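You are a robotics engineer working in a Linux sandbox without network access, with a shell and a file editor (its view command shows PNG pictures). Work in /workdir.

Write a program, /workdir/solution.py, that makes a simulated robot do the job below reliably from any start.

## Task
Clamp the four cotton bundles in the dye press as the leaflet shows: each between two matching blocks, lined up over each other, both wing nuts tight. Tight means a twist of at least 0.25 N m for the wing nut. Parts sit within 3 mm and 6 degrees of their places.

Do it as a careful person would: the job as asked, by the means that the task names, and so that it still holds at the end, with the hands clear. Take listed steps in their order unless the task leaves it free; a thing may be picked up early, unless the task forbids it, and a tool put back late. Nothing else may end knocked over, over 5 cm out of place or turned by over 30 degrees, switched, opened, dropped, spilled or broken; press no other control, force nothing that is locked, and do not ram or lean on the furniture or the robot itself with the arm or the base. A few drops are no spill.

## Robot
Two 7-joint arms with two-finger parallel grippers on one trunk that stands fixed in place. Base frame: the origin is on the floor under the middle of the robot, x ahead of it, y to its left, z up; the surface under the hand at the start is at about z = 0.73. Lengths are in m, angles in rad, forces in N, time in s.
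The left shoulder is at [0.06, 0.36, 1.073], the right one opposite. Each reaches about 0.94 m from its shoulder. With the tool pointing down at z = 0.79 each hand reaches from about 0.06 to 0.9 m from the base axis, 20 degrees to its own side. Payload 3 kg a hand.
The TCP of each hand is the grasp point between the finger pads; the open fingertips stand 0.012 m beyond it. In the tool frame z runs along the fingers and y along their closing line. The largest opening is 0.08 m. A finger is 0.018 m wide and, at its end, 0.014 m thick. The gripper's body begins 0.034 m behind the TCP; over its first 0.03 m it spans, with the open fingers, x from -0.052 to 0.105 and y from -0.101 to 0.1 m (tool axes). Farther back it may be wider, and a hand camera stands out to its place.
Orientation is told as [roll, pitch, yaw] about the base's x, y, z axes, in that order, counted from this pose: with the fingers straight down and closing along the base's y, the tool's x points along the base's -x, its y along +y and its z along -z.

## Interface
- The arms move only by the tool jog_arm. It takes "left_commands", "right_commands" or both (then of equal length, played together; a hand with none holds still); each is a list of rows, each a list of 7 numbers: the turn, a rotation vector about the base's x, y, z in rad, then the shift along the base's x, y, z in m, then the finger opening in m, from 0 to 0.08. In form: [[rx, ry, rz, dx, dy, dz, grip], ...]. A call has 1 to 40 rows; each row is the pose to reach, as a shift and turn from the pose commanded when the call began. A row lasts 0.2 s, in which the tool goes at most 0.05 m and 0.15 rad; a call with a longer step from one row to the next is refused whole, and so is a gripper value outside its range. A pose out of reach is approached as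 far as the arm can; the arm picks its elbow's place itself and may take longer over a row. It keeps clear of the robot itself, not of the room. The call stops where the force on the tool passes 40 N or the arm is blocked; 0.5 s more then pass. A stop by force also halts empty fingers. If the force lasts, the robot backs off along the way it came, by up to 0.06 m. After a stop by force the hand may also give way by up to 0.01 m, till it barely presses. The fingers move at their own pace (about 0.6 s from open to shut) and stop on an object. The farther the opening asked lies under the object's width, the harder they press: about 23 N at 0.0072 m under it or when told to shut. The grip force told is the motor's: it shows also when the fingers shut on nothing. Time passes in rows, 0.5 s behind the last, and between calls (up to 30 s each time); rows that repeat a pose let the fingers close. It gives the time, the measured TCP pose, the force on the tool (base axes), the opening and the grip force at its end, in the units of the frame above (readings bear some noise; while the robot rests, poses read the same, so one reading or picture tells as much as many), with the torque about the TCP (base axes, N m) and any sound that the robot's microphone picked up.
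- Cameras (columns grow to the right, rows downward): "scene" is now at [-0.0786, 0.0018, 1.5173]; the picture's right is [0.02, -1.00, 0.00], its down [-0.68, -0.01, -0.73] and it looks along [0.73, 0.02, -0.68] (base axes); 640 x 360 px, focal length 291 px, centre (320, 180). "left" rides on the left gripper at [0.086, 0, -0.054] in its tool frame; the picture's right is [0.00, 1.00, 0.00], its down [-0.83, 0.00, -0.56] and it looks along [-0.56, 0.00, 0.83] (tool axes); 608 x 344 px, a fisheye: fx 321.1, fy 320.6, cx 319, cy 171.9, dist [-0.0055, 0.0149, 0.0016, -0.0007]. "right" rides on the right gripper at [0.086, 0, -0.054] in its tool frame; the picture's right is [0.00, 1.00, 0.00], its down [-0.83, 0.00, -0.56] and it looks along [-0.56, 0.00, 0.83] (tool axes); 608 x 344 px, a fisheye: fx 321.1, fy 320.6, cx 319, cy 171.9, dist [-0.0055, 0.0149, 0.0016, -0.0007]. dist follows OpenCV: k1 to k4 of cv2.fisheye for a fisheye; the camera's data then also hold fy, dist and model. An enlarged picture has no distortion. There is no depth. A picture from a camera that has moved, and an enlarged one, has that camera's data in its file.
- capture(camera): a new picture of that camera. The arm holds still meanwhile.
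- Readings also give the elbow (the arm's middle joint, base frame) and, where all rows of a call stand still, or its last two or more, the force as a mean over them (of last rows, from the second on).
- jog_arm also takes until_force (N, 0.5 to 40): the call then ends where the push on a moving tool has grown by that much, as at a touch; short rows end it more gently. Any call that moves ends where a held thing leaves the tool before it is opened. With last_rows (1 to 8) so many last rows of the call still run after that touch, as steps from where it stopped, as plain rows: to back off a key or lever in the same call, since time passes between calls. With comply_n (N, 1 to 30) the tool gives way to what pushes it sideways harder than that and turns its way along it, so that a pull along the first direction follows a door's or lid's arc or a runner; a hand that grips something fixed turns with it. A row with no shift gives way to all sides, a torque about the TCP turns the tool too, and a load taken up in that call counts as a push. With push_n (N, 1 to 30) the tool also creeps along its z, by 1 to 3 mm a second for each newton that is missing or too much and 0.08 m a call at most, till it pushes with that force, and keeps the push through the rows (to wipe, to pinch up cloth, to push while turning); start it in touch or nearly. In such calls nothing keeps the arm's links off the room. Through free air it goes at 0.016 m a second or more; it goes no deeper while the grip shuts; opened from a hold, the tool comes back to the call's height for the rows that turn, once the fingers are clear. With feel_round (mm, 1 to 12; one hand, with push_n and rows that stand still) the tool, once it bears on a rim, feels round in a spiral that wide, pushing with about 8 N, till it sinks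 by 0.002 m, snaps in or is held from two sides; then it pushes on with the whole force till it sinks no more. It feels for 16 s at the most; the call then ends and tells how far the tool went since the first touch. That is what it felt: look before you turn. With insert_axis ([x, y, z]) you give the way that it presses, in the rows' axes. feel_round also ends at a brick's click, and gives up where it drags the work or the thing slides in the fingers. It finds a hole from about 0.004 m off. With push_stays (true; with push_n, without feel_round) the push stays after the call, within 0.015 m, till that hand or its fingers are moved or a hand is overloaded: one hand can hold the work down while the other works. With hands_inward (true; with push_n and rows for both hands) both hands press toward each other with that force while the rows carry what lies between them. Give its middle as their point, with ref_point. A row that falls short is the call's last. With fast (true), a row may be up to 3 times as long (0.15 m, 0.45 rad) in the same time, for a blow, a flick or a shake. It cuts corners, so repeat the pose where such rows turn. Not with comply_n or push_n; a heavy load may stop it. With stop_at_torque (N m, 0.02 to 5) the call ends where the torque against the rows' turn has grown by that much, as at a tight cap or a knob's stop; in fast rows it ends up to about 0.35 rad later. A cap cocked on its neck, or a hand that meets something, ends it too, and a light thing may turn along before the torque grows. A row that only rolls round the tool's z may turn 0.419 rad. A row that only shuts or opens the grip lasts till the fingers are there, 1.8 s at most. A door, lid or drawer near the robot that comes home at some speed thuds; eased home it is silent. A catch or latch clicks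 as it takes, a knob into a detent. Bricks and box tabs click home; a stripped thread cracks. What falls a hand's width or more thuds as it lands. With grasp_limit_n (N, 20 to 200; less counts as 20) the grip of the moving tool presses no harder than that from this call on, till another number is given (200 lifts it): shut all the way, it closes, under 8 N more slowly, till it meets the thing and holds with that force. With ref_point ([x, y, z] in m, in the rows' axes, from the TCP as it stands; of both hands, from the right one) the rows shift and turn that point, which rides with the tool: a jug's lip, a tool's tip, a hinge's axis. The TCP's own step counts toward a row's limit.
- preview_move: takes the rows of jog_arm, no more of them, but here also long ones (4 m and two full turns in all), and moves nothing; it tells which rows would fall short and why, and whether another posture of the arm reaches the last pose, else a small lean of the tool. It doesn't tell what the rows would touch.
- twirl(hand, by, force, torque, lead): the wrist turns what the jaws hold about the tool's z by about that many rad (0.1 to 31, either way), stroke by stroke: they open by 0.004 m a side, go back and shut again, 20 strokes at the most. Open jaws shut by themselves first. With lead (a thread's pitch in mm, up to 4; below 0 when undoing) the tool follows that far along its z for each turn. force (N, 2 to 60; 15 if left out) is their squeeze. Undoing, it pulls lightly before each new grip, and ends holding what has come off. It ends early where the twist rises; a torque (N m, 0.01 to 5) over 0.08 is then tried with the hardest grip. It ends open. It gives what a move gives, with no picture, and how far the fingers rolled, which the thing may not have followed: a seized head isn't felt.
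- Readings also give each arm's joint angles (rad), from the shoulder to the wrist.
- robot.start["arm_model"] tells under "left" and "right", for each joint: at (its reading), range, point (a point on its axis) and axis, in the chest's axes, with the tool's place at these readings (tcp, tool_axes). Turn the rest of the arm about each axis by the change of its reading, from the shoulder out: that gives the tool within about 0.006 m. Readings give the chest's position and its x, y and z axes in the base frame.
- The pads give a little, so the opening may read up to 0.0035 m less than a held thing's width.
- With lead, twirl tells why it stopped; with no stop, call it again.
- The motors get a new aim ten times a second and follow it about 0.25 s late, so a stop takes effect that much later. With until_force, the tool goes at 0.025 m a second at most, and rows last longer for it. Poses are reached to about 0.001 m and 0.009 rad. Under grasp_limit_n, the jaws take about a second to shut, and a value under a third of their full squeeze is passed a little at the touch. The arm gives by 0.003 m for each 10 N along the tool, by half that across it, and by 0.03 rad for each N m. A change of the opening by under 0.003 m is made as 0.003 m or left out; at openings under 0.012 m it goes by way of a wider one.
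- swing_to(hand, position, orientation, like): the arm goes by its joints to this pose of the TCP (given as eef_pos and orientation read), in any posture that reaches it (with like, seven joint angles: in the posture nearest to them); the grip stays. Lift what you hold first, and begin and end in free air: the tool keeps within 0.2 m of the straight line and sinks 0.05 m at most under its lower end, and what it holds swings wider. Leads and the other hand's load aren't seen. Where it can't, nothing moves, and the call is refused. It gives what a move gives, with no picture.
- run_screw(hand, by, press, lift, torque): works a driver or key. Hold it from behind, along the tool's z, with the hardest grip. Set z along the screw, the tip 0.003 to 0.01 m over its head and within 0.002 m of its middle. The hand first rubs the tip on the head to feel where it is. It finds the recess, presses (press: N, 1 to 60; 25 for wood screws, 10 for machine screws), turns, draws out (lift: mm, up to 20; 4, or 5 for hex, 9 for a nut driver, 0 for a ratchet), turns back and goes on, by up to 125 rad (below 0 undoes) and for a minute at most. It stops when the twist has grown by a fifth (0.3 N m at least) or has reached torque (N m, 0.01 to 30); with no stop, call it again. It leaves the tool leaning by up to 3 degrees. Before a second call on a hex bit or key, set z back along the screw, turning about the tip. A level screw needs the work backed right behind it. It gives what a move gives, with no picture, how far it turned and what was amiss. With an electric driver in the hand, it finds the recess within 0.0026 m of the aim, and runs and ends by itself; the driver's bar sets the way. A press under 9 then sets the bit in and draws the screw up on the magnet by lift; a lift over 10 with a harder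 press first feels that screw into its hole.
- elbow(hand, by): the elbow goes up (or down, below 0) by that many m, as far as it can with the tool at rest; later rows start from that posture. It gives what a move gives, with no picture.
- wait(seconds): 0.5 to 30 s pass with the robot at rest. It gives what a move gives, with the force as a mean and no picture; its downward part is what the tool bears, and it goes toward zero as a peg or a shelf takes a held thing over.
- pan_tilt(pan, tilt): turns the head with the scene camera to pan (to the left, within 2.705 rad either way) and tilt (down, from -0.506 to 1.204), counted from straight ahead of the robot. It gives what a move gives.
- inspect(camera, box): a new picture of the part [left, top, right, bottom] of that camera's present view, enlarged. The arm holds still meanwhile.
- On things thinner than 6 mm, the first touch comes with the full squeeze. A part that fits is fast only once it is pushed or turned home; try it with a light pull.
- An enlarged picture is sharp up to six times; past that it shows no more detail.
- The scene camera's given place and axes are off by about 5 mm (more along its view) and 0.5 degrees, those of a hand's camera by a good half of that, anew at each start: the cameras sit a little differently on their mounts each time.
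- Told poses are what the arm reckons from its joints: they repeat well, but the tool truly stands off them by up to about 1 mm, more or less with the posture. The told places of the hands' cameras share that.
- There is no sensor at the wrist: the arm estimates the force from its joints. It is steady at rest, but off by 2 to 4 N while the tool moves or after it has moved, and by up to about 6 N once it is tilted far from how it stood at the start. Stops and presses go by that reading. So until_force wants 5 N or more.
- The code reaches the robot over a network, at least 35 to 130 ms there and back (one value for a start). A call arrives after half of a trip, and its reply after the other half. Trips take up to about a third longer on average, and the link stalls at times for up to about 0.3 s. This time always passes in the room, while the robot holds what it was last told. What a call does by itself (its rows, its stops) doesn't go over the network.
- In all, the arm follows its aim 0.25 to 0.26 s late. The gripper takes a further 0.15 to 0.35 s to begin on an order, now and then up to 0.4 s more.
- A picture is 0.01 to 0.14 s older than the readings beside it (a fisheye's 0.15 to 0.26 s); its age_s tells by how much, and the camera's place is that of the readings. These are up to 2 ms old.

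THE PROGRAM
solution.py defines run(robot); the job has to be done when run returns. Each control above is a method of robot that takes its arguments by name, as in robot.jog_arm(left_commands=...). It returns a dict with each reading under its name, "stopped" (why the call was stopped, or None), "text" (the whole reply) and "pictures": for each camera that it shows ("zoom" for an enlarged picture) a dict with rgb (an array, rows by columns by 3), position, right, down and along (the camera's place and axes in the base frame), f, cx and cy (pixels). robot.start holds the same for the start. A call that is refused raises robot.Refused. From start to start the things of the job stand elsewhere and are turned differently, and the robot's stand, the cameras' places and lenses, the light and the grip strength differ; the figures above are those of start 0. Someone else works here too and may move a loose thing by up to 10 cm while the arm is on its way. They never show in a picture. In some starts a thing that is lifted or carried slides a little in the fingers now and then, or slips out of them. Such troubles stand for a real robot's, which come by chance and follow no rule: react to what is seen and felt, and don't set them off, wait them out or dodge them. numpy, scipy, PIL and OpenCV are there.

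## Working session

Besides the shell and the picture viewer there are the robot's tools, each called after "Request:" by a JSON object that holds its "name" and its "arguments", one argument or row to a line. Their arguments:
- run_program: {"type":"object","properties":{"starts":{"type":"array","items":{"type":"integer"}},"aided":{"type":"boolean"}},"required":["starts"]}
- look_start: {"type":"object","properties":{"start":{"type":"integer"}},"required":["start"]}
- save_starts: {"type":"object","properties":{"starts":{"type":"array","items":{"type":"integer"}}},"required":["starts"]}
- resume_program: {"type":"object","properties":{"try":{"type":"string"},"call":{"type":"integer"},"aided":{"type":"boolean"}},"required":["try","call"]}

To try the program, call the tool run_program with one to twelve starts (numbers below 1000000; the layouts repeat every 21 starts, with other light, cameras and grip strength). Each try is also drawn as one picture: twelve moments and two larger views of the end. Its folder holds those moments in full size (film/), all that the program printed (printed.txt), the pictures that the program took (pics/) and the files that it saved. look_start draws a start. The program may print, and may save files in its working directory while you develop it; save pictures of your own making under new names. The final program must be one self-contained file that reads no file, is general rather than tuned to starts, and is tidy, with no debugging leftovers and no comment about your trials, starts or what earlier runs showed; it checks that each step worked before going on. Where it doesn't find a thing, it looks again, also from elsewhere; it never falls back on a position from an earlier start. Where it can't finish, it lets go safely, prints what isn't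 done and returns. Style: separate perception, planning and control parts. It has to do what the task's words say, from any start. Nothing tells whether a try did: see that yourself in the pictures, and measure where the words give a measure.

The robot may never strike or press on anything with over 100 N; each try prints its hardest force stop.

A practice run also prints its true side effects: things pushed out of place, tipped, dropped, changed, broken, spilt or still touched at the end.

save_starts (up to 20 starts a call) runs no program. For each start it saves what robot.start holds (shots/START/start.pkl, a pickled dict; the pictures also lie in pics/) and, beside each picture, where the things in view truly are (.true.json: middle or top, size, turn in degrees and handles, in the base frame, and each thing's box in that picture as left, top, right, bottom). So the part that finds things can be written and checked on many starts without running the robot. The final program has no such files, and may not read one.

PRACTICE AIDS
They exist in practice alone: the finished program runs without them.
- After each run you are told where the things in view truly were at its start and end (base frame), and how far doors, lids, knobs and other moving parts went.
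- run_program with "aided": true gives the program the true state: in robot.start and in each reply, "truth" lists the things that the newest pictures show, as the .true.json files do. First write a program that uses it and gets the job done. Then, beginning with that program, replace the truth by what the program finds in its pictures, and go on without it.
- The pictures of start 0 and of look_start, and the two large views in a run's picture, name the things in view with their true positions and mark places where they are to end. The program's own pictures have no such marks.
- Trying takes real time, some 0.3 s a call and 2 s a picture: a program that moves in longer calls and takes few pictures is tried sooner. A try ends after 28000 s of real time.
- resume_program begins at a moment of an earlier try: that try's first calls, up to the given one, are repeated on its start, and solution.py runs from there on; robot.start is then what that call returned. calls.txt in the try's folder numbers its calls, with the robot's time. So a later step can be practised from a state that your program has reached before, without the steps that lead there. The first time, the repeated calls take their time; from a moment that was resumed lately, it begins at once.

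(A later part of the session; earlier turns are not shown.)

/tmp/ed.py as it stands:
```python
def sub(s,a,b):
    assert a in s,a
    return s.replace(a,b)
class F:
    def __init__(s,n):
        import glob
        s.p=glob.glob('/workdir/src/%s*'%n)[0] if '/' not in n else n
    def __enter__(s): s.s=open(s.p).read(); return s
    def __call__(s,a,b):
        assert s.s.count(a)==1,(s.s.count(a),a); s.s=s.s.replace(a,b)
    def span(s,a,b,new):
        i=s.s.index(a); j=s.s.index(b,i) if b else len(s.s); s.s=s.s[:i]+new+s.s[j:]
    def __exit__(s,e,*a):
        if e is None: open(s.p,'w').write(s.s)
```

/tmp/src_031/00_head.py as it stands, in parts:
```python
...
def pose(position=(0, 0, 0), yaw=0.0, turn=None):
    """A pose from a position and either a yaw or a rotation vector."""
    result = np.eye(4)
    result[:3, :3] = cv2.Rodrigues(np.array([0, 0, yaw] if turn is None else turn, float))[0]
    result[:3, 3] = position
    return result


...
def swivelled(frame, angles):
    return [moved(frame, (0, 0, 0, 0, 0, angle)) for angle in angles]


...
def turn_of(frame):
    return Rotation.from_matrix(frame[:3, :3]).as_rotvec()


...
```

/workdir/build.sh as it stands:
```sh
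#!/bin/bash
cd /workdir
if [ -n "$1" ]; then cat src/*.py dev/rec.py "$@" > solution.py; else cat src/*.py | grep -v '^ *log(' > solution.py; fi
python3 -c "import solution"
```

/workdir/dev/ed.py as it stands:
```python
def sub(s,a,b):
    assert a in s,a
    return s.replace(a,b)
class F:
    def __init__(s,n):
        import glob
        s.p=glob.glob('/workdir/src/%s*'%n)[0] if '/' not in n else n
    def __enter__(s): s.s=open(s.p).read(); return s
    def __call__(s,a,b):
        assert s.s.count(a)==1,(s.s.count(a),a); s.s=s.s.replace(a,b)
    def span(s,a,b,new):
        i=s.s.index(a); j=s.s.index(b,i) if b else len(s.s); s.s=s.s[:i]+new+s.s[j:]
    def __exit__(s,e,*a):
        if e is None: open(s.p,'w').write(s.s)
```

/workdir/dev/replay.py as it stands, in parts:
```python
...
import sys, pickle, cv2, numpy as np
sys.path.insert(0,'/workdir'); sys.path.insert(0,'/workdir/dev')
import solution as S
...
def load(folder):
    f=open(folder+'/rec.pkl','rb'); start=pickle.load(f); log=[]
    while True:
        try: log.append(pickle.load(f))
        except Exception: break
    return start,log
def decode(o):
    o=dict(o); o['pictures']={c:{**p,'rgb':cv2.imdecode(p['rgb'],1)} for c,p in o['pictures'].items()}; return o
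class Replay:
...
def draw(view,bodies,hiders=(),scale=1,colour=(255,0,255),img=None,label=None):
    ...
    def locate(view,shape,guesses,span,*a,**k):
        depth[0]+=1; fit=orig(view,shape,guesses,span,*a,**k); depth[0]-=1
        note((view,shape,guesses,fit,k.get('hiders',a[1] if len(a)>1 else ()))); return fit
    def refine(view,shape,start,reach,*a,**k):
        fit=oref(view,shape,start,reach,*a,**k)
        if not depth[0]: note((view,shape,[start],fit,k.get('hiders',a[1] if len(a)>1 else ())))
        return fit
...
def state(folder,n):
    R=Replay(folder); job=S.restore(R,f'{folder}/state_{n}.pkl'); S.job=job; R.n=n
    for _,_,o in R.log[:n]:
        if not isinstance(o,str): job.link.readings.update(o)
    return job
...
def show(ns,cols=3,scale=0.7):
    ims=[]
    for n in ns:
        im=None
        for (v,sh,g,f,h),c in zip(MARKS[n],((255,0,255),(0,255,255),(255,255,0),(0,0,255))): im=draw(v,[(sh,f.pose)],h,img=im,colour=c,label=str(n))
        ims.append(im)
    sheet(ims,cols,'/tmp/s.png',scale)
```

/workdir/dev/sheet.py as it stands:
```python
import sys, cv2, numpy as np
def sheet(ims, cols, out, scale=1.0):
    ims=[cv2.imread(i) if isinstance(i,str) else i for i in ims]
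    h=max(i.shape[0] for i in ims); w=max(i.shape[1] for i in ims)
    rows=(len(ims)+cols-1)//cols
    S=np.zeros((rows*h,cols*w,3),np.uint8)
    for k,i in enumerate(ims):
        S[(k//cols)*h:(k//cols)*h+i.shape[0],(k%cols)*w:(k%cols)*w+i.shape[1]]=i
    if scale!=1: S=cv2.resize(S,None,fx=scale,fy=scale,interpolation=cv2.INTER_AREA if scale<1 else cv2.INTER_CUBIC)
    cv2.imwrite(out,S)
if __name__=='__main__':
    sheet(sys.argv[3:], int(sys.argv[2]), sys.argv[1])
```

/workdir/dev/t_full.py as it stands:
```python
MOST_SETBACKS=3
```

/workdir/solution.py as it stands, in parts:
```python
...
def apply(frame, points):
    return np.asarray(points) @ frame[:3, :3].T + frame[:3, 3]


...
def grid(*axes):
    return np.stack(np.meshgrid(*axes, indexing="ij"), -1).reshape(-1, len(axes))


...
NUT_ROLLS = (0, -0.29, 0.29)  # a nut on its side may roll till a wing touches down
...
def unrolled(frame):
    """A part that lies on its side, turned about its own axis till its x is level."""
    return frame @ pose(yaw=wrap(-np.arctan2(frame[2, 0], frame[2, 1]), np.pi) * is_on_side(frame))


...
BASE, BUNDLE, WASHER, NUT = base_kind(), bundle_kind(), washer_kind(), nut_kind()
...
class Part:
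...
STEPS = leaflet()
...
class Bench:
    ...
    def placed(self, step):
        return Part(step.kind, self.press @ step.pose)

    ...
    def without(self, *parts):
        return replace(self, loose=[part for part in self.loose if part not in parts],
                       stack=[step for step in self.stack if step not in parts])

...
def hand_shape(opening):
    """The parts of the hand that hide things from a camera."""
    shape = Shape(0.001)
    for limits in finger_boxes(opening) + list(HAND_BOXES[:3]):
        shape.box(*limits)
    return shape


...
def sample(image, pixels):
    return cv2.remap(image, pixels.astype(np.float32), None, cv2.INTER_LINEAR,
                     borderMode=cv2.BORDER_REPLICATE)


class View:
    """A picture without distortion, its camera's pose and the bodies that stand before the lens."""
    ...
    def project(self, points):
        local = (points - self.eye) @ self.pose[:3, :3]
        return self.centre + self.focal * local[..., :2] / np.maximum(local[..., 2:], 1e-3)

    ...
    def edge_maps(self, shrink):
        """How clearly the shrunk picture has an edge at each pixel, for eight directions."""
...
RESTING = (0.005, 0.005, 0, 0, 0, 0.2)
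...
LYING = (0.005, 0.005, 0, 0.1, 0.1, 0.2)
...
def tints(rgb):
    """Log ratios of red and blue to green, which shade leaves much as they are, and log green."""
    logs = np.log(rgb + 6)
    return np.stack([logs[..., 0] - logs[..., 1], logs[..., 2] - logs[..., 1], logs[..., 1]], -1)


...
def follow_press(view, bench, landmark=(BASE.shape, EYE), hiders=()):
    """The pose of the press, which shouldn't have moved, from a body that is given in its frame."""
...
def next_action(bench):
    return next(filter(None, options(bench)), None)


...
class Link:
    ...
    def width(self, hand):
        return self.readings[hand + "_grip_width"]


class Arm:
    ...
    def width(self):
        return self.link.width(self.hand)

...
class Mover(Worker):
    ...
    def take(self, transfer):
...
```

```bash
cd /workdir && cat > /tmp/v.py <<'E'
import sys; sys.path.insert(0,'/workdir/dev')
from replay import *
ims=[]
for st,ns in ((3,[37]),(4,[84,90]),(6,[106,112,179]),(23,[533,582,691])):
    start,log=load('/workdir/runs/035_start%d'%st)
    for n in ns:
        o=decode(log[n-1][2]); im=np.ascontiguousarray(o['pictures']['zoom']['rgb'][:,:,::-1]); cv2.putText(im,'%d:%d'%(st,n)+log[n-1][1]['camera'],(4,26),0,0.9,(0,255,255),2); ims.append(im)
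sheet(ims,5,'/tmp/s.png',0.55)
E
python3 /tmp/v.py; for s in 4:70:125 6:94:140 23:515:625 23:686:730; do IFS=: read a b c <<< $s; echo == $a; awk -v b=$b -v c=$c '$1>=b && $1<=c' runs/035_start$a/log.txt | grep -v "width\|held\|lowered" | cut -c1-130; done
```

```text
== 4
72 seen 0.91/155 [0.4 -0.8 0.0] [-0.0 0.0 0.1]
72 ACTION MOVE wing nut right g10 (0.713 -0.168 0.747 y-122 t89)->(0.726 -0.539 0.738 y180 t90)
75 seen 0.97/119 [1.0 2.8 0.0] [-14.9 8.4 0.8]
80 seen 0.99/72 [-0.6 0.2 0.0] [-0.6 0.6 -0.5]
80 seen 0.99/72 [-0.0 -0.0 0.0] [-0.0 -0.0 -0.0]
90 seen 0.46/143 [-2.7 -10.4 0.0] [-0.2 17.7 -2.1]
90 seen 0.47/143 [-3.1 -10.4 0.6] [-0.3 17.8 -1.9]
90 TROUBLE the wing nut isn't where it was expected
95 whole press 0.97/533 [-0.3 -0.2 -0.0] [0.0 0.0 -0.0]
96 press 0.97/533 [0.0 -0.0 -0.3] [-0.0 0.0 0.0]
100 scene cotton bundle 0.97/130 [651.5 -237.0 739.0] [0.0 0.0 83.4]
101 scene wing nut 0.94/138 [726.6 -539.7 737.8] [-18.9 -120.0 -116.8]
101 ACTION MOVE round block left g0 (0.698 0.131 0.739 y59 t0)->(0.693 0.448 0.730 y59 t0)
104 seen 0.98/62 [0.0 0.2 -0.0] [-0.0 0.0 0.0]
109 seen 1.00/36 [0.5 0.2 -0.0] [-0.0 0.0 0.0]
109 seen 1.00/36 [-0.0 -0.0 0.0] [-0.6 -0.0 0.0]
119 seen 1.00/62 [0.0 -0.1 -0.0] [-0.0 0.0 0.0]
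119 ACTION WALK (0.710 -0.030 0.739 y-89 t0) 1:0.019,-2.04,0.000 -1:0.000,-1.57,0.000
== 6
97 seen 0.98/126 [-4.2 -0.5 0.0] [6.0 -15.6 0.7]
102 seen 0.95/76 [1.7 -0.9 0.0] [0.1 1.5 0.9]
102 seen 0.96/79 [-1.8 -0.6 1.2] [-0.2 1.5 0.4]
112 seen 0.50/143 [-10.7 4.1 0.0] [-13.0 11.3 0.9]
112 seen 0.52/155 [-13.9 -8.8 4.1] [-25.9 -5.5 26.5]
112 TROUBLE the wing nut isn't where it was expected
117 whole press 0.99/535 [-0.5 0.1 0.0] [0.0 0.0 0.0]
118 press 0.94/535 [-0.2 -0.1 -0.1] [-0.0 0.0 -0.0]
122 scene wing nut 0.89/148 [674.2 211.2 746.8] [74.2 53.8 29.4]
122 ACTION WALK (0.710 -0.030 0.739 y-90 t0) -1:0.030,-0.91,0.000 1:0.000,-1.57,0.000
127 lifted [1.2 -2.1 -10.9] [-0.0 0.0 -4.3]
128 swung [1.6 -0.3 -10.1] [0.6 0.8 -0.3]
134 whole press 0.97/538 [2.2 3.5 0.1] [0.0 0.0 0.9]
135 press 0.98/538 [-0.2 -0.0 0.1] [0.0 0.0 -0.0]
== 23
517 scene clamp bar 0.97/357 [843.7 -288.4 739.0] [-0.0 0.0 -119.1]
517 ACTION MOUNT 13 clamp bar right g0 (0.844 -0.288 0.739 y-119 t0)->(0.735 -0.001 0.861 y-90 t0)
520 press 0.99/168 [-1.0 0.6 -0.0] [0.0 -0.0 -0.0]
523 seen 0.99/163 [1.2 1.2 -0.0] [0.0 -0.0 -0.3]
528 seen 1.00/89 [0.3 0.6 -0.0] [-0.0 0.0 -0.0]
528 seen 1.00/89 [0.0 -0.0 -0.2] [0.1 -0.0 0.0]
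533 press 0.98/280 [1.1 -0.5 0.6] [0.0 0.0 -0.0]
533 seen 0.97/263 [2.1 -1.0 0.0] [-0.0 0.0 0.1]
533 top 0.88/260 [1.5 0.3 0.0] [0.0 1.1 0.1]
533 top 0.99/85 [1.8 2.4 0.0] [0.3 1.2 0.3]
533 TROUBLE what the clamp bar is to lie on has been moved
541 whole press 0.81/975 [1.5 -0.4 -0.3] [0.0 0.0 0.1]
542 press 0.94/287 [-0.9 -0.1 -0.1] [0.0 -0.0 -0.1]
542 top 0.98/257 [1.0 0.2 -0.0] [-0.0 -0.4 0.0]
542 top 0.86/130 [1.7 0.3 -0.0] [-0.3 -0.2 -0.3]
546 scene clamp bar 0.97/357 [843.6 -288.8 739.0] [-0.0 0.0 -119.1]
546 ACTION MOUNT 12 square block left g0 (0.735 -0.040 0.847 y-90 t0)->(0.733 -0.042 0.847 y-90 t0)
549 seen 1.00/90 [-0.5 -1.3 0.0] [0.0 -0.0 -0.1]
554 seen 1.00/63 [-0.4 -0.6 0.0] [-0.0 -0.0 -0.1]
554 seen 1.00/63 [0.1 0.8 0.6] [0.6 0.1 -0.3]
558 press 0.94/32 [0.2 -0.0 0.1] [-0.0 -0.0 -0.0]
558 top 1.00/90 [0.3 -0.6 0.1] [0.2 0.1 0.1]
564 top 1.00/90 [1.0 0.4 0.1] [0.6 -0.2 0.2]
564 ACTION MOUNT 13 clamp bar right g0 (0.844 -0.289 0.739 y-119 t0)->(0.734 -0.000 0.861 y-90 t0)
569 press 0.99/168 [-0.8 0.5 0.0] [0.0 -0.0 -0.1]
572 seen 0.99/163 [1.1 1.3 -0.0] [0.0 -0.0 -0.3]
577 seen 0.98/86 [-0.3 0.0 -0.0] [-0.0 0.0 -0.0]
577 seen 1.00/88 [0.0 -0.0 -0.5] [0.1 0.1 0.0]
582 press 0.95/280 [1.2 -0.6 0.7] [-0.0 0.0 0.0]
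582 seen 0.95/263 [1.6 -0.4 -0.0] [-0.0 0.0 0.1]
582 top 0.86/259 [1.5 0.2 0.0] [0.1 1.1 0.1]
582 top 0.99/79 [2.6 1.1 0.0] [0.4 0.9 0.4]
582 TROUBLE what the clamp bar is to lie on has been moved
590 whole press 0.81/974 [1.2 -0.1 -0.1] [-0.0 0.0 0.0]
591 press 0.94/286 [-0.9 -0.5 -0.2] [0.0 -0.0 -0.0]
591 top 0.99/256 [0.9 0.2 -0.0] [0.1 -0.5 0.1]
591 top 0.85/130 [1.4 0.6 -0.0] [-0.0 0.2 -0.1]
595 scene clamp bar 0.97/357 [844.1 -288.5 739.0] [-0.0 0.0 -119.1]
595 ACTION MOUNT 12 square block left g0 (0.735 -0.041 0.847 y-90 t0)->(0.733 -0.043 0.847 y-90 t0)
598 seen 1.00/90 [-0.8 -1.3 0.0] [0.0 -0.0 -0.1]
603 seen 1.00/62 [0.1 -0.9 0.0] [-0.0 0.0 -0.0]
603 seen 1.00/63 [0.1 0.9 0.6] [0.3 -0.0 0.2]
607 press 0.93/30 [0.4 -0.0 0.4] [-0.0 0.0 0.0]
607 top 1.00/90 [0.3 -0.7 0.1] [0.3 0.1 0.2]
613 top 1.00/90 [0.4 0.4 0.1] [0.3 0.0 -0.3]
613 ACTION MOUNT 13 clamp bar right g0 (0.844 -0.289 0.739 y-119 t0)->(0.734 -0.001 0.861 y-90 t0)
618 press 0.99/168 [-0.7 0.6 0.0] [0.0 -0.0 -0.0]
621 seen 0.99/163 [1.0 1.4 -0.0] [0.0 -0.0 -0.3]
== 23
686 top 1.00/288 [0.7 1.1 -0.1] [0.0 -0.6 0.2]
686 ACTION MOVE wing nut left g7 (0.715 0.518 0.738 y99 t90)->(0.746 0.569 0.743 y90 t32)
691 seen 0.25/125 [0.2 -2.5 0.0] [-17.9 -3.7 3.0]
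691 seen 0.23/119 [-1.9 -1.9 -2.1] [-17.2 0.4 -1.5]
691 TROUBLE the wing nut isn't where it was expected
696 whole press 0.90/1134 [0.4 0.2 -0.4] [-0.0 -0.0 0.0]
697 press 0.98/242 [-0.7 -0.3 0.0] [0.0 -0.0 -0.0]
697 top 1.00/309 [0.6 0.9 -0.0] [0.2 0.0 0.2]
705 missing ['wing nut']
709 right wing nut 0.86/160 [728.3 -462.4 730.0] [-0.0 0.0 90.6]
709 missing ['wing nut']
712 missing ['wing nut']
718 missing ['wing nut']
722 left wing nut 0.95/154 [712.2 522.6 737.8] [89.0 -12.2 13.1]
722 missing ['wing nut']
```

View /tmp/s.png

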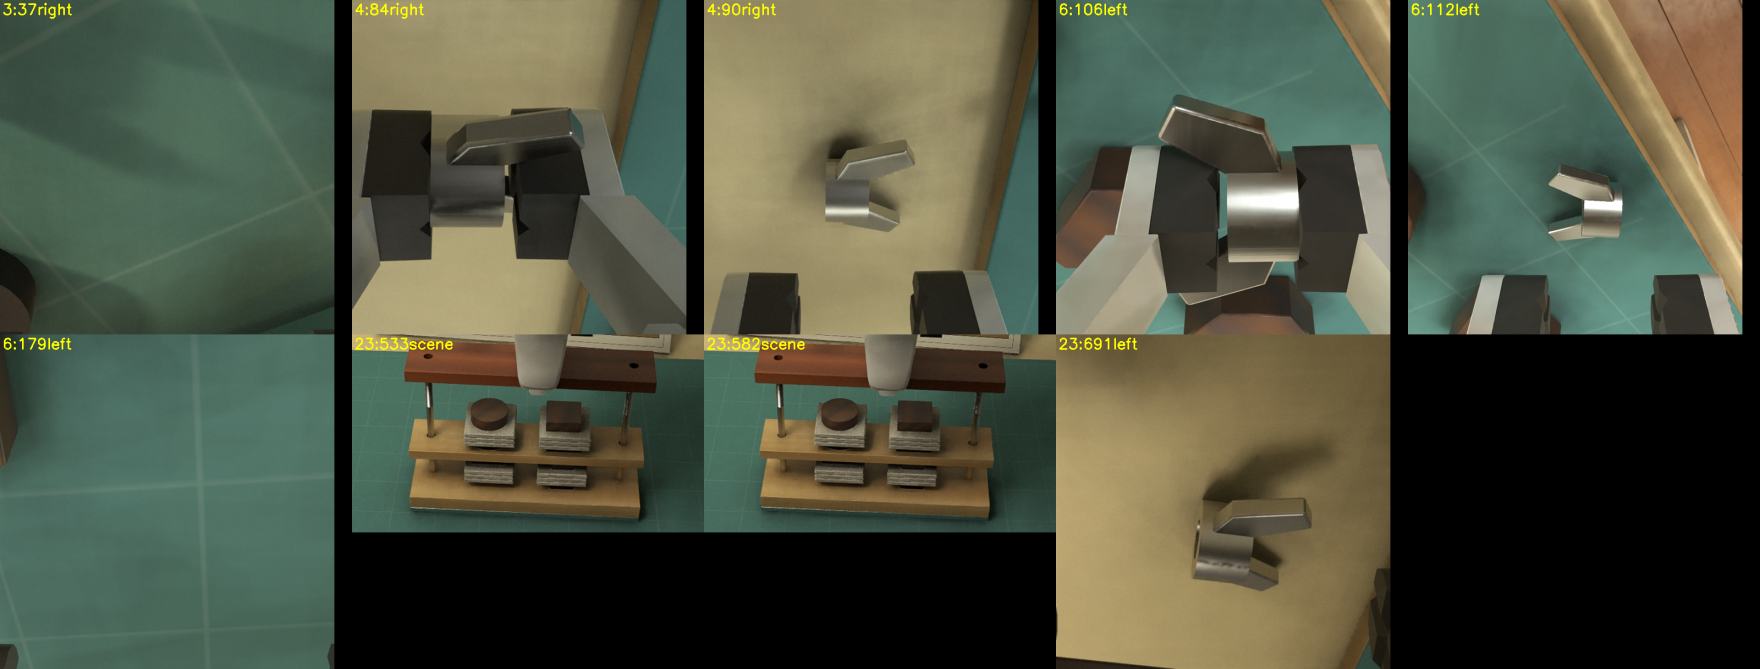

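```bash
cd /workdir && sed -n 100,235p src/00_head.py | grep -n "def \|step" | head -50; cat > /tmp/n.py <<'E'
import sys; sys.path.insert(0,'/workdir/dev')
from replay import *
import glob, time
from solution import *
S.log=lambda *a:None
cases=[]
for st,n in ((4,90),(6,112),(23,691)):
    folder='/workdir/runs/035_start%d'%st
    ns=max(k for k in (int(p.split('_')[-1][:-4]) for p in glob.glob(folder+'/state_*.pkl')) if k<n)
    job=state(folder,ns); act=next_action(job.bench); R=job.link.robot
    for _,_,o in R.log[:n]: job.link.readings.update(o)
    name,kw,o=R.log[n-1]; view=job.eyes.view(kw['camera'],decode(o)['pictures']['zoom'])
    part=Part(NUT,act.put.pose if st!=23 else act.take.pose)
    cases.append((dict(decode(o)['pictures']['zoom']),view.pose,view.tool,job.link.width(kw['camera']),part.pose))
pickle.dump(cases,open('/tmp/nutcases.pkl','wb'))
E
python3 /tmp/n.py; cat > /tmp/n2.py <<'E'
import sys; sys.path.insert(0,'/workdir/dev')
from replay import *
from solution import *
S.log=lambda *a:None
ims=[]
for pic,fr,tool,w,T in pickle.load(open('/tmp/nutcases.pkl','rb')):
    view=View(pic,fr,[(hand_shape(w),tool)],tool)
    for span in (0.02,0.012,0.006):
      for yaws in ((0,),(0,-.45,.45),(0,-.2,.2,-.45,.45)):
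        g=[unrolled(guess) @ pose(yaw=roll) for guess in swivelled(T,yaws) for roll in NUT_ROLLS]
        f=locate(view,NUT.shape,g,span,LYING,tries=3)
        print(span,len(yaws),'%.2f'%f.support,(f.pose-T)[:3,3]*1000,np.degrees(turn_of(f.pose@inv(T))))
    ims.append(draw(view,[(NUT.shape,T)]))
sheet(ims,3,'/tmp/s.png',0.7)
E
python3 /tmp/n2.py
```

```text
3:def polygon(radius, corners):
7:def cut_triangle(to_side, to_corner):
14:def outward(outline):
19:def grown(outline, margin):
24:def with_z(points, z):
29:def grid(*axes):
33:def box_gap(points, half_sizes):
39:def hull(points):
43:def outline_gaps(points, outline):
53:    def __init__(self, step, fuzz=0.0002, is_round=False):
54:        self.step, self.fuzz = step, fuzz  # between samples; how far real edges stray from them
60:    def edge(self, start, end, faces, sharp=True, frame=EYE):
61:        count = max(1, round(norm(end - start) / self.step))
70:    def prism(self, outline, low, high, frame=EYE, edges=True, ends=True, rounding=0.0):
85:    def box(self, x, y, z):
90:    def rim(self, outline, z, face=UP):
96:    def join(self, other, frame):
105:    def gap(self, points):
111:    def hides(self, points, eye, margin):
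123:    def visible(self, eye):
130:def joined(bodies):
0.02 1 0.46 [ -2.6851 -10.4469   0.    ] [-0.1896 17.7445 -2.0915]
0.02 3 0.46 [ -2.6851 -10.4469   0.    ] [-0.1896 17.7445 -2.0915]
0.02 5 0.93 [-0.2138  0.5342  0.    ] [-0.1734 17.2486 -2.4641]
0.012 1 0.92 [-0.1509  0.6473  0.    ] [ 0.464  17.2218 -1.8501]
0.012 3 0.92 [-0.1509  0.6473  0.    ] [ 0.464  17.2218 -1.8501]
0.012 5 0.92 [-0.1509  0.6473  0.    ] [ 0.464  17.2218 -1.8501]
0.006 1 0.91 [-0.1572  0.6471  0.    ] [ 0.4659 17.2189 -1.8582]
0.006 3 0.91 [-0.1572  0.6471  0.    ] [ 0.4659 17.2189 -1.8582]
0.006 5 0.92 [-0.2089  0.5343  0.    ] [-0.1862 17.248  -2.4623]
0.02 1 0.50 [-10.7137   4.1432   0.    ] [-12.9978  11.2641   0.896 ]
0.02 3 0.50 [-10.7137   4.1432   0.    ] [-12.9978  11.2641   0.896 ]
0.02 5 0.50 [-10.7137   4.1432   0.    ] [-12.9978  11.2641   0.896 ]
0.012 1 0.95 [3.1223 3.9603 0.    ] [-14.0087   9.0863  -5.0802]
0.012 3 0.95 [3.1223 3.9603 0.    ] [-14.0087   9.0863  -5.0802]
0.012 5 0.95 [3.1223 3.9603 0.    ] [-14.0087   9.0863  -5.0802]
0.006 1 0.95 [3.1236 3.9623 0.    ] [-14.0066   9.0899  -5.0843]
0.006 3 0.95 [3.1236 3.9623 0.    ] [-14.0066   9.0899  -5.0843]
0.006 5 0.96 [3.198  4.0712 0.    ] [-14.1001   9.1901  -5.3921]
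0.02 1 0.33 [-19.6875 -14.9211  -0.    ] [24.4051 10.5215  5.513 ]
0.02 3 0.33 [-15.4357  -9.1196  -0.    ] [  0.5721   1.6882 -28.467 ]
0.02 5 0.33 [-15.4357  -9.1196  -0.    ] [  0.5721   1.6882 -28.467 ]
0.012 1 0.32 [-1.9427 -0.9369  0.    ] [-3.1855  2.6769 -3.1452]
0.012 3 0.37 [ -7.7947 -10.7865  -0.    ] [-17.5748  -6.9604  27.2927]
0.012 5 0.37 [ -7.7947 -10.7865  -0.    ] [-17.5748  -6.9604  27.2927]
0.006 1 0.33 [ 0.5413 -3.3332  0.    ] [-17.6643  -4.9424   5.992 ]
0.006 3 0.33 [ 0.5413 -3.3332  0.    ] [-17.6643  -4.9424   5.992 ]
0.006 5 0.35 [-0.085  -4.0014  0.    ] [-20.9931  -3.3838  12.0371]
```

View /tmp/s.png

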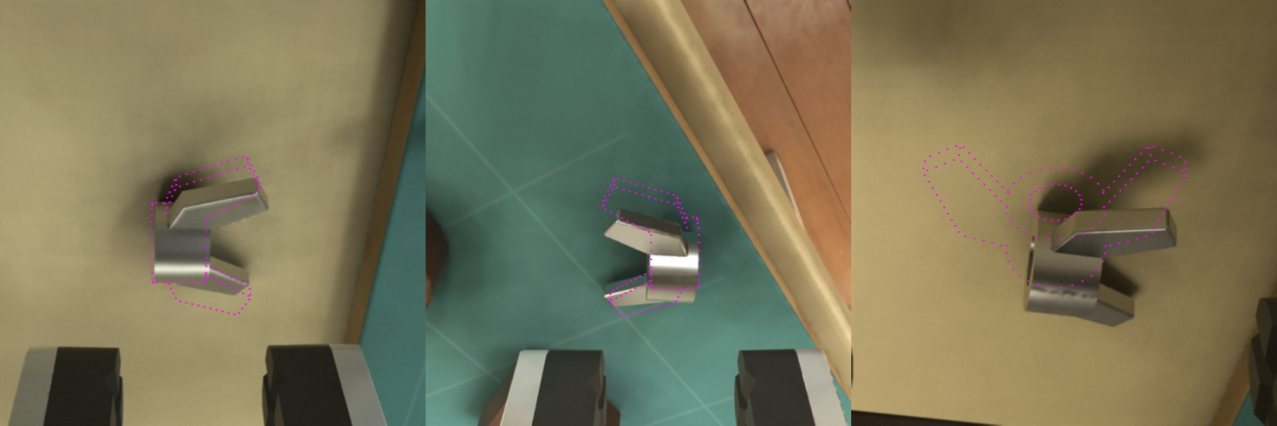

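```bash
cd /workdir && sed -n 229,235p src/00_head.py; PYTHONPATH=dev python3 - <<'E'
from ed import F
with F('20') as f:
    f('''    shrink = max(1, round(span / 8 / size))
    maps = view.edge_maps(shrink)
    count = min(10, int(np.ceil(span / size / shrink)))
''','''    shrink = max(1, round(np.clip(0.0015, span / 13, span / 8) / size))
    maps = view.edge_maps(shrink)
    count = min(14, int(np.ceil(span / size / shrink)))
''')
    f("max(0.0015, span / 5)","np.clip(span / 5, 0.0015, max(0.0024, span / 8))")
E
./build.sh dev/t_full.py; python3 /tmp/n2.py | grep "^0.02"
cat > /tmp/b.py <<'E'
import sys; sys.path.insert(0,'/workdir/dev')
from replay import *
import glob, time
from solution import *
S.log=lambda *a:None
for st in (1,3,4,7,9,23,29):
    folder='/workdir/runs/035_start%d'%st
    ns=max(int(p.split('_')[-1][:-4]) for p in glob.glob(folder+'/state_*.pkl'))
    job=state(folder,ns); R=job.link.robot; b=job.bench
    pr=[int(l.split()[0]) for l in open(folder+'/log.txt') if l.split()[1:2]==['press'] and int(l.split()[0])>ns]
    for n in pr:
        for _,_,o in R.log[:n]: job.link.readings.update(o)
        name,kw,o=R.log[n-1]; view=job.eyes.view(kw['camera'],decode(o)['pictures']['zoom'])
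        b.press=follow_press(view,b)
        if n not in pr[-2:]: continue
        out=[]
        for step in b.stack:
            if step.kind is BUNDLE:
                p=b.placed(step); f=refine(view,*p.body,0.002,RESTING,[b.without(step).press_body])
                out.append('%.2f/%d (%.1f %.1f)'%(f.support,f.shown,*(f.pose-p.pose)[:2,3]*1000))
        print(st,n,kw['camera'][0],*out)
E
python3 /tmp/b.py
```

```text
def joined(bodies):
    whole = Shape(0)
    for shape, frame in bodies:
        whole.join(shape, frame)
    return whole


0.02 1 0.91 [-0.1759  0.6482  0.    ] [ 0.4683 17.1957 -1.9112]
0.02 3 0.91 [-0.1759  0.6482  0.    ] [ 0.4683 17.1957 -1.9112]
0.02 5 0.92 [-0.2105  0.5337  0.    ] [-0.1837 17.2479 -2.4676]
0.02 1 0.95 [3.1512 3.977  0.    ] [-14.0546   9.0369  -5.2187]
0.02 3 0.95 [3.1512 3.977  0.    ] [-14.0546   9.0369  -5.2187]
0.02 5 0.95 [3.1512 3.977  0.    ] [-14.0546   9.0369  -5.2187]
0.02 1 0.33 [ 0.5045 -3.2671 -0.    ] [-17.829   -3.9266   5.6793]
0.02 3 0.36 [ -8.2412 -10.632    0.    ] [-13.6432  -5.4369  27.7821]
0.02 5 0.36 [ -8.2412 -10.632    0.    ] [-13.6432  -5.4369  27.7821]
1 841 l 0.98/42 (0.3 -0.2) 1.00/42 (1.0 -0.4) 0.93/45 (0.4 -2.1) 1.00/44 (1.4 -1.8)
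1 855 r 0.98/41 (0.7 0.0) 0.98/41 (1.2 0.9) 0.98/44 (0.6 -2.4) 0.89/44 (-0.9 -0.3)
3 847 r 0.95/41 (0.9 0.2) 1.00/42 (-0.0 0.9) 1.00/43 (1.1 0.5) 0.23/44 (0.2 -0.5)
3 864 l 0.71/41 (0.8 0.2) 1.00/40 (1.6 0.6) 0.89/44 (0.0 0.9) 0.72/46 (-2.2 -2.0)
4 966 l 0.93/41 (0.6 -2.7) 1.00/40 (1.3 -0.2) 0.80/45 (-1.2 -4.5) 0.80/45 (-1.5 1.6)
4 987 r 0.95/42 (0.8 -0.9) 0.98/41 (1.4 1.4) 0.61/46 (-1.0 -1.8) 0.80/46 (-0.9 -1.4)
7 824 l 1.00/41 (0.9 -1.1) 0.98/41 (0.8 0.6) 1.00/44 (0.8 -1.1) 0.98/43 (1.3 -0.2)
7 838 r 0.98/41 (1.0 -0.3) 1.00/41 (0.9 1.2) 0.98/44 (1.0 0.2) 1.00/43 (1.4 1.1)
9 832 l 1.00/40 (1.4 -0.7) 1.00/41 (0.9 0.2) 0.90/42 (1.1 -1.6) 0.95/42 (1.4 -0.8)
9 847 r 1.00/41 (1.4 0.2) 0.98/41 (1.1 0.9) 0.95/43 (1.3 0.2) 0.84/44 (0.7 -0.6)
23 1103 l 1.00/41 (0.8 -0.8) 1.00/41 (1.3 0.2) 0.93/44 (1.0 -0.6) 0.98/43 (1.5 -1.2)
23 1116 r 0.98/41 (0.8 -0.3) 0.98/41 (1.2 0.9) 1.00/42 (1.1 -0.5) 0.98/42 (1.4 0.3)
29 692 l 1.00/41 (0.8 -1.5) 0.71/42 (-0.6 -0.2) 1.00/44 (0.7 -1.9) 1.00/42 (1.3 -0.9)
29 706 r 0.98/41 (0.8 -0.0) 1.00/40 (2.0 1.2) 1.00/44 (0.7 -0.0) 1.00/43 (1.2 1.0)
```

```bash
cd /workdir && cat > /tmp/b.py <<'E'
import sys; sys.path.insert(0,'/workdir/dev')
from replay import *
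import glob, time
from solution import *
S.log=lambda *a:None
def side_tint(view,part):
    local=apply(inv(part.pose),view.eye)
    pts=apply(part.pose,grid(np.linspace(-0.02,0.02,9),[0.028*np.sign(local[1])],np.linspace(0.3,0.7,3)*part.kind.height))
    return np.median(tints(sample(view.rgb,view.project(pts)[None]))[0],0)
for st in (1,3,4,29):
    folder='/workdir/runs/035_start%d'%st
    ns=max(int(p.split('_')[-1][:-4]) for p in glob.glob(folder+'/state_*.pkl'))
    job=state(folder,ns); R=job.link.robot; b=job.bench
    pr=[int(l.split()[0]) for l in open(folder+'/log.txt') if l.split()[1:2]==['press'] and int(l.split()[0])>ns]
    for n in pr:
        for _,_,o in R.log[:n]: job.link.readings.update(o)
        name,kw,o=R.log[n-1]; view=job.eyes.view(kw['camera'],decode(o)['pictures']['zoom'])
        b.press=follow_press(view,b)
        if st in (3,29) and n not in pr[-2:]: continue
        out=[]
        ref=side_tint(view,b.placed(STEPS[6]))
        for step in b.stack:
            if step.kind is BUNDLE:
                p=b.placed(step); f=refine(view,*p.body,0.002,RESTING,[b.without(step).press_body])
                out.append('(%4.1f %4.1f)%4.2f '%(*(f.pose-p.pose)[:2,3]*1000,(side_tint(view,p)-ref)@[-1,1,0]))
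        print(st,n,kw['camera'][0],*out)
E
python3 /tmp/b.py; grep -A12 "MOUNT 9 \|MOUNT 10 " runs/035_start1/log.txt | cut -c1-110
```

```text
1 603 r ( 0.5 -1.8)0.37  ( 1.1  0.8)0.35  ( 1.3 -2.3)0.37  (-0.9 -0.2)0.38 
1 651 l ( 0.4 -0.5)0.37  ( 1.0 -0.1)0.36  ( 1.4 -1.5)0.36  ( 1.6 -1.6)0.38 
1 722 l ( 0.3 -0.5)0.37  ( 1.0 -0.3)0.36  ( 1.2 -1.0)0.36  ( 1.7 -0.3)0.37 
1 746 r ( 0.6 -1.6)0.37  ( 1.1  1.0)0.35  ( 1.1 -2.0)0.38  (-0.7 -0.2)0.36 
1 769 l ( 0.3 -1.0)0.40  ( 0.9 -0.1)0.39  ( 0.5 -2.1)0.40  ( 1.7 -0.2)0.40 
1 788 r ( 0.6 -1.6)0.38  ( 1.2  0.9)0.36  ( 0.7 -2.1)0.40  (-0.7  0.0)0.38 
1 813 l ( 0.3 -0.7)0.39  ( 1.0 -0.3)0.39  ( 0.4 -1.7)0.40  ( 1.4 -1.9)0.40 
1 827 r ( 0.6 -1.7)0.39  ( 1.2  1.0)0.37  ( 0.6 -2.6)0.41  (-0.9  0.2)0.40 
1 841 l ( 0.3 -0.2)0.39  ( 1.0 -0.4)0.38  ( 0.4 -2.1)0.40  ( 1.4 -1.8)0.40 
1 855 r ( 0.7  0.0)0.39  ( 1.2  0.9)0.36  ( 0.6 -2.4)0.40  (-0.9 -0.3)0.40 
3 847 r ( 0.9  0.2)0.42  (-0.0  0.9)0.42  ( 1.1  0.5)0.45  ( 0.2 -0.5)0.02 
3 864 l ( 0.8  0.2)0.21  ( 1.6  0.6)0.24  ( 0.0  0.9)0.29  (-2.2 -2.0)-0.06 
4 684 r ( 0.7 -0.8)0.45  ( 1.3  0.5)0.42  ( 0.9 -0.3)0.46  ( 1.2  1.7)0.45 
4 731 l ( 0.6 -0.5)0.38  ( 1.2 -0.6)0.35  ( 0.8 -2.2)0.38  ( 1.2 -0.5)0.39 
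4 754 l ( 0.6  0.2)0.37  ( 1.2 -0.5)0.34  ( 0.8 -2.2)0.38  ( 1.2 -0.3)0.39 
4 777 r ( 0.7 -1.0)0.45  ( 1.3  0.5)0.43  ( 1.0 -0.2)0.46  ( 1.3  1.6)0.45 
4 800 l ( 0.6 -1.9)0.40  ( 1.3 -0.7)0.35  ( 0.8 -2.1)0.39  ( 1.3 -0.4)0.40 
4 823 r ( 0.7 -0.7)0.45  ( 1.3  0.5)0.42  ( 0.9 -0.2)0.46  ( 1.3  1.4)0.45 
4 846 l ( 0.5  0.2)0.38  ( 1.3 -0.8)0.34  ( 0.8 -2.2)0.38  ( 1.3 -0.4)0.39 
4 869 r ( 0.7 -1.2)0.43  ( 1.3  0.6)0.41  ( 0.9 -0.3)0.45  ( 1.3  1.5)0.44 
4 892 l ( 0.6 -1.9)0.38  ( 1.2 -0.5)0.32  ( 0.8 -2.1)0.37  ( 1.5 -0.3)0.37 
4 917 r ( 0.7 -0.7)0.44  ( 1.3  0.7)0.41  ( 1.0  0.5)0.45  (-1.1 -1.1)0.44 
4 940 l ( 0.6 -3.7)0.37  ( 1.2 -0.8)0.34  (-1.3 -0.7)-0.10  ( 1.8  0.5)0.35 
4 953 r ( 0.8 -0.3)0.43  ( 1.4  1.2)0.42  (-1.8 -2.0)-0.01  (-0.8 -2.2)0.43 
4 966 l ( 0.6 -2.7)0.36  ( 1.3 -0.2)0.31  (-1.2 -4.5)-0.10  (-1.5  1.6)0.31 
4 987 r ( 0.8 -0.9)0.45  ( 1.4  1.4)0.42  (-1.0 -1.8)-0.00  (-0.9 -1.4)0.44 
29 692 l ( 0.8 -1.5)0.36  (-0.6 -0.2)0.18  ( 0.7 -1.9)0.36  ( 1.3 -0.9)0.37 
29 706 r ( 0.8 -0.0)0.40  ( 2.0  1.2)0.27  ( 0.7 -0.0)0.42  ( 1.2  1.0)0.41 
299 ACTION MOUNT 9 cotton bundle left g0 (0.625 -0.184 0.739 y0 t0)->(0.720 0.096 0.828 y90 t0)
304 seen 1.00/130 [1.5 0.0 -0.0] [-0.0 0.0 -0.1]
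307 width -0.6
309 seen 1.00/105 [1.0 -0.1 -0.0] [-0.0 -0.0 0.1]
309 seen 1.00/106 [0.3 -0.0 -0.2] [-0.1 -0.5 -0.1]
313 held 0.63/112 [-4.9 -0.0 -2.1] [-1.4 -0.3 -0.8]
313 SLID
313 press 0.90/96 [0.1 0.0 -0.1] [-0.0 0.0 -0.0]
315 stop stopped in row 6 (left hand): the force on the tool changed by as much as was asked; the commanded po
315 lowered True 11.3 [-0.5 1.2 2.7]
317 held 0.72/114 [2.8 -1.0 -6.2] [-3.0 -0.6 -0.4]
317 SLID
320 held 0.83/104 [2.6 0.6 -6.0] [-0.7 -0.7 -0.3]
--
354 ACTION MOUNT 9 cotton bundle left g0 (0.718 0.097 0.828 y90 t0)->(0.719 0.096 0.828 y90 t0)
359 seen 1.00/130 [0.1 0.6 -0.0] [0.0 0.0 -0.3]
362 width -0.6
364 seen 1.00/105 [-0.2 0.8 0.0] [0.0 -0.0 -0.1]
364 seen 1.00/106 [0.0 -0.3 0.5] [0.8 0.2 0.0]
368 held 1.00/106 [-0.0 -0.1 0.0] [0.2 0.1 -0.0]
368 press 1.00/95 [0.5 0.0 0.0] [-0.0 0.0 -0.1]
370 lowered False 0.1 [1.3 -0.7 3.6]
374 top 1.00/130 [0.5 -0.8 -0.1] [0.2 0.0 0.6]
374 ACTION MOUNT 10 cotton bundle right g0 (0.589 -0.287 0.739 y-91 t0)->(0.721 0.012 0.828 y-89 t0)
379 seen 1.00/130 [-0.4 0.7 -0.0] [0.0 -0.0 0.4]
382 width -0.6
384 seen 1.00/106 [0.2 -0.4 -0.0] [0.0 -0.0 0.0]
384 seen 1.00/107 [0.0 0.1 0.1] [0.2 -0.0 0.0]
388 held 1.00/106 [-0.0 0.2 0.0] [-0.3 0.0 -0.0]
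388 press 0.98/54 [-0.0 -0.0 0.2] [-0.0 0.0 -0.0]
390 lowered False 0.4 [-0.5 -0.5 1.5]
394 top 0.99/130 [0.4 -0.3 0.1] [0.0 -0.1 0.1]
394 ACTION MOUNT 11 round block left g0 (0.678 0.303 0.739 y75 t0)->(0.720 0.096 0.847 y75 t0)
399 seen 1.00/62 [-0.1 -0.2 -0.0] [-0.0 0.0 -0.0]
402 width -1.3
404 seen 1.00/37 [0.0 0.6 -0.0] [-0.0 0.0 -0.0]
```

```bash
cd /workdir && ls runs/035_start1 | grep -v state_; ls runs/035_start1/pics | head -5; ls runs/035_start1/film | head -20; cat runs/035_start1/printed.txt | head; awk '$1>=404 && $1<=470' runs/035_start1/log.txt | cut -c1-110 | grep -v "width\|seen"
```

```text
calls.txt
film
film.png
log.txt
pics
printed.txt
rec.pkl
solution.py
000_left.json
000_left.png
000_right.json
000_right.png
000_scene.json
00_0s.png
01_34s.png
02_86s.png
03_137s.png
04_220s.png
05_303s.png
06_464s.png
07_636s.png
08_785s.png
09_919s.png
10_1134s.png
11_1320s.png
Looking again: stopped in row 2 (left hand): the held thing left the tool; the commanded pose is now the measured one
RESULT True 18
cpu 45
408 held 1.00/36 [0.1 0.1 -0.1] [0.3 0.1 -0.0]
408 press 0.99/82 [-0.2 0.3 0.3] [-0.0 -0.0 -0.0]
408 top 0.95/104 [0.5 -0.2 -0.0] [-0.6 -0.4 0.1]
408 top 1.00/70 [0.9 -0.2 0.0] [0.0 -0.3 0.0]
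410 lowered False 0.1 [1.1 -0.5 2.2]
414 top 1.00/70 [0.6 -0.6 0.0] [-0.1 -0.4 -0.2]
414 ACTION MOUNT 12 square block left g0 (0.677 0.381 0.739 y-44 t0)->(0.721 0.012 0.847 y-89 t0)
426 held 1.00/62 [0.0 0.1 0.0] [-0.1 -0.0 0.1]
426 press 0.93/27 [-0.0 -0.1 -0.1] [0.0 0.0 0.0]
426 top 1.00/94 [0.4 -0.7 0.1] [0.2 -0.1 -0.0]
428 lowered False 0.3 [1.3 -1.0 2.9]
432 top 1.00/90 [-0.0 -0.1 0.1] [0.2 -0.0 0.3]
432 ACTION MOUNT 13 clamp bar right g0 (0.783 -0.246 0.739 y90 t0)->(0.720 0.054 0.861 y90 t0)
437 press 0.92/170 [0.0 -0.3 -0.0] [0.0 0.0 -0.0]
449 held 1.00/86 [-0.0 -0.0 -0.2] [-0.1 0.0 0.0]
450 press 0.98/294 [-0.4 0.1 0.0] [-0.0 -0.0 0.0]
450 top 0.91/260 [1.2 -0.2 0.0] [0.1 0.4 0.1]
450 top 0.94/90 [0.7 0.3 0.0] [0.0 0.6 0.1]
454 held 1.00/86 [-0.0 -0.0 -0.2] [-0.1 0.0 0.0]
455 lowered False 0.3 [-1.0 0.8 -0.4]
459 top 1.00/152 [0.2 -0.2 -0.1] [-0.1 0.0 0.0]
459 ACTION MOUNT 14 washer left g0 (0.627 0.162 0.739 y0 t0)->(0.719 0.162 0.875 y0 t0)
```

```bash
cd /workdir && cat > /tmp/b2.py <<'E'
import sys; sys.path.insert(0,'/workdir/dev')
from replay import *
import glob, time
from solution import *
S.log=lambda *a:None
folder='/workdir/runs/035_start1'
ims=[]
for n in (437,450,603,855):
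    ns=max(k for k in (int(p.split('_')[-1][:-4]) for p in glob.glob(folder+'/state_*.pkl')) if k<n)
    job=state(folder,ns); R=job.link.robot; b=job.bench
    for _,_,o in R.log[:n]: job.link.readings.update(o)
    name,kw,o=R.log[n-1]; view=job.eyes.view(kw['camera'],decode(o)['pictures']['zoom'])
    b.press=follow_press(view,b); im=None
    for step in (STEPS[6],STEPS[9],STEPS[10],STEPS[2],STEPS[3]):
        im=draw(view,[b.placed(step).body],[b.without(step).press_body],scale=3,img=im,label=str(n))
    c=(view.project(apply(b.press,np.array([0,0,0.08])))*3).astype(int)
    ims.append(im[max(0,c[1]-230):c[1]+230,max(0,c[0]-450):c[0]+450])
sheet(ims,2,'/tmp/s.png',0.9)
E
python3 /tmp/b2.py
```

```text
Traceback (most recent call last):
  File "/tmp/b2.py", line 13, in <module>
    b.press=follow_press(view,b); im=None
            ~~~~~~~~~~~~^^^^^^^^
  File "/workdir/solution.py", line 969, in follow_press
    raise Trouble("the press isn't where it was")
solution.Trouble: the press isn't where it was
```

View /tmp/s.png

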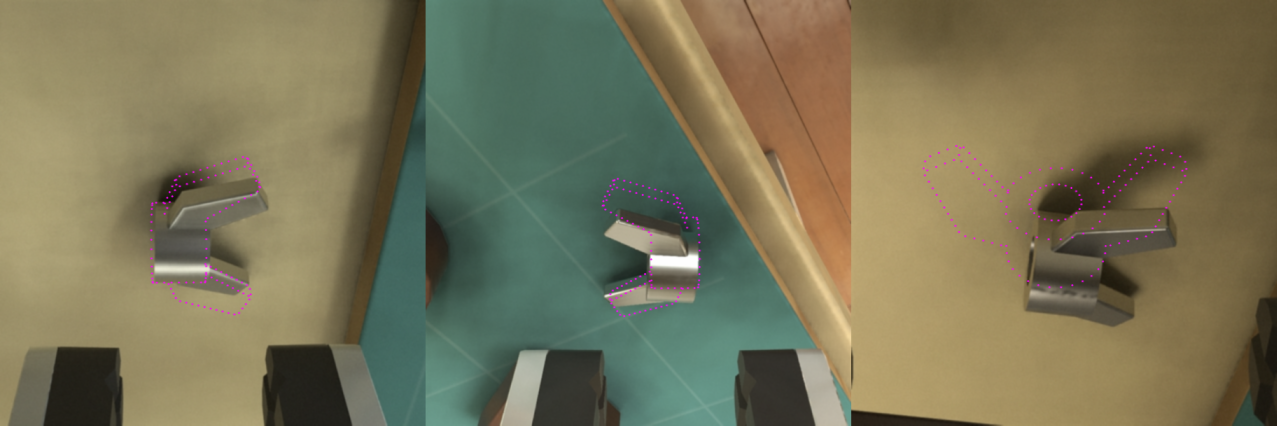

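```bash
cd /workdir && sed -i 's/b.press=follow_press(view,b); im=None/b.press=locate(view,BASE.shape,[b.press],0.006,RESTING,[b.placed(s).body for s in b.stack]).pose; print(n,b.press[:3,3],np.degrees(yaw_of(b.press))); im=None/' /tmp/b2.py && python3 /tmp/b2.py
```

```text
437 [0.7202 0.0537 0.7393] -89.56300801765484
450 [0.7197 0.0539 0.7393] -89.50163827194109
603 [0.7197 0.054  0.7392] -89.50329276113628
855 [0.7175 0.0538 0.7392] -90.21945538038814
```

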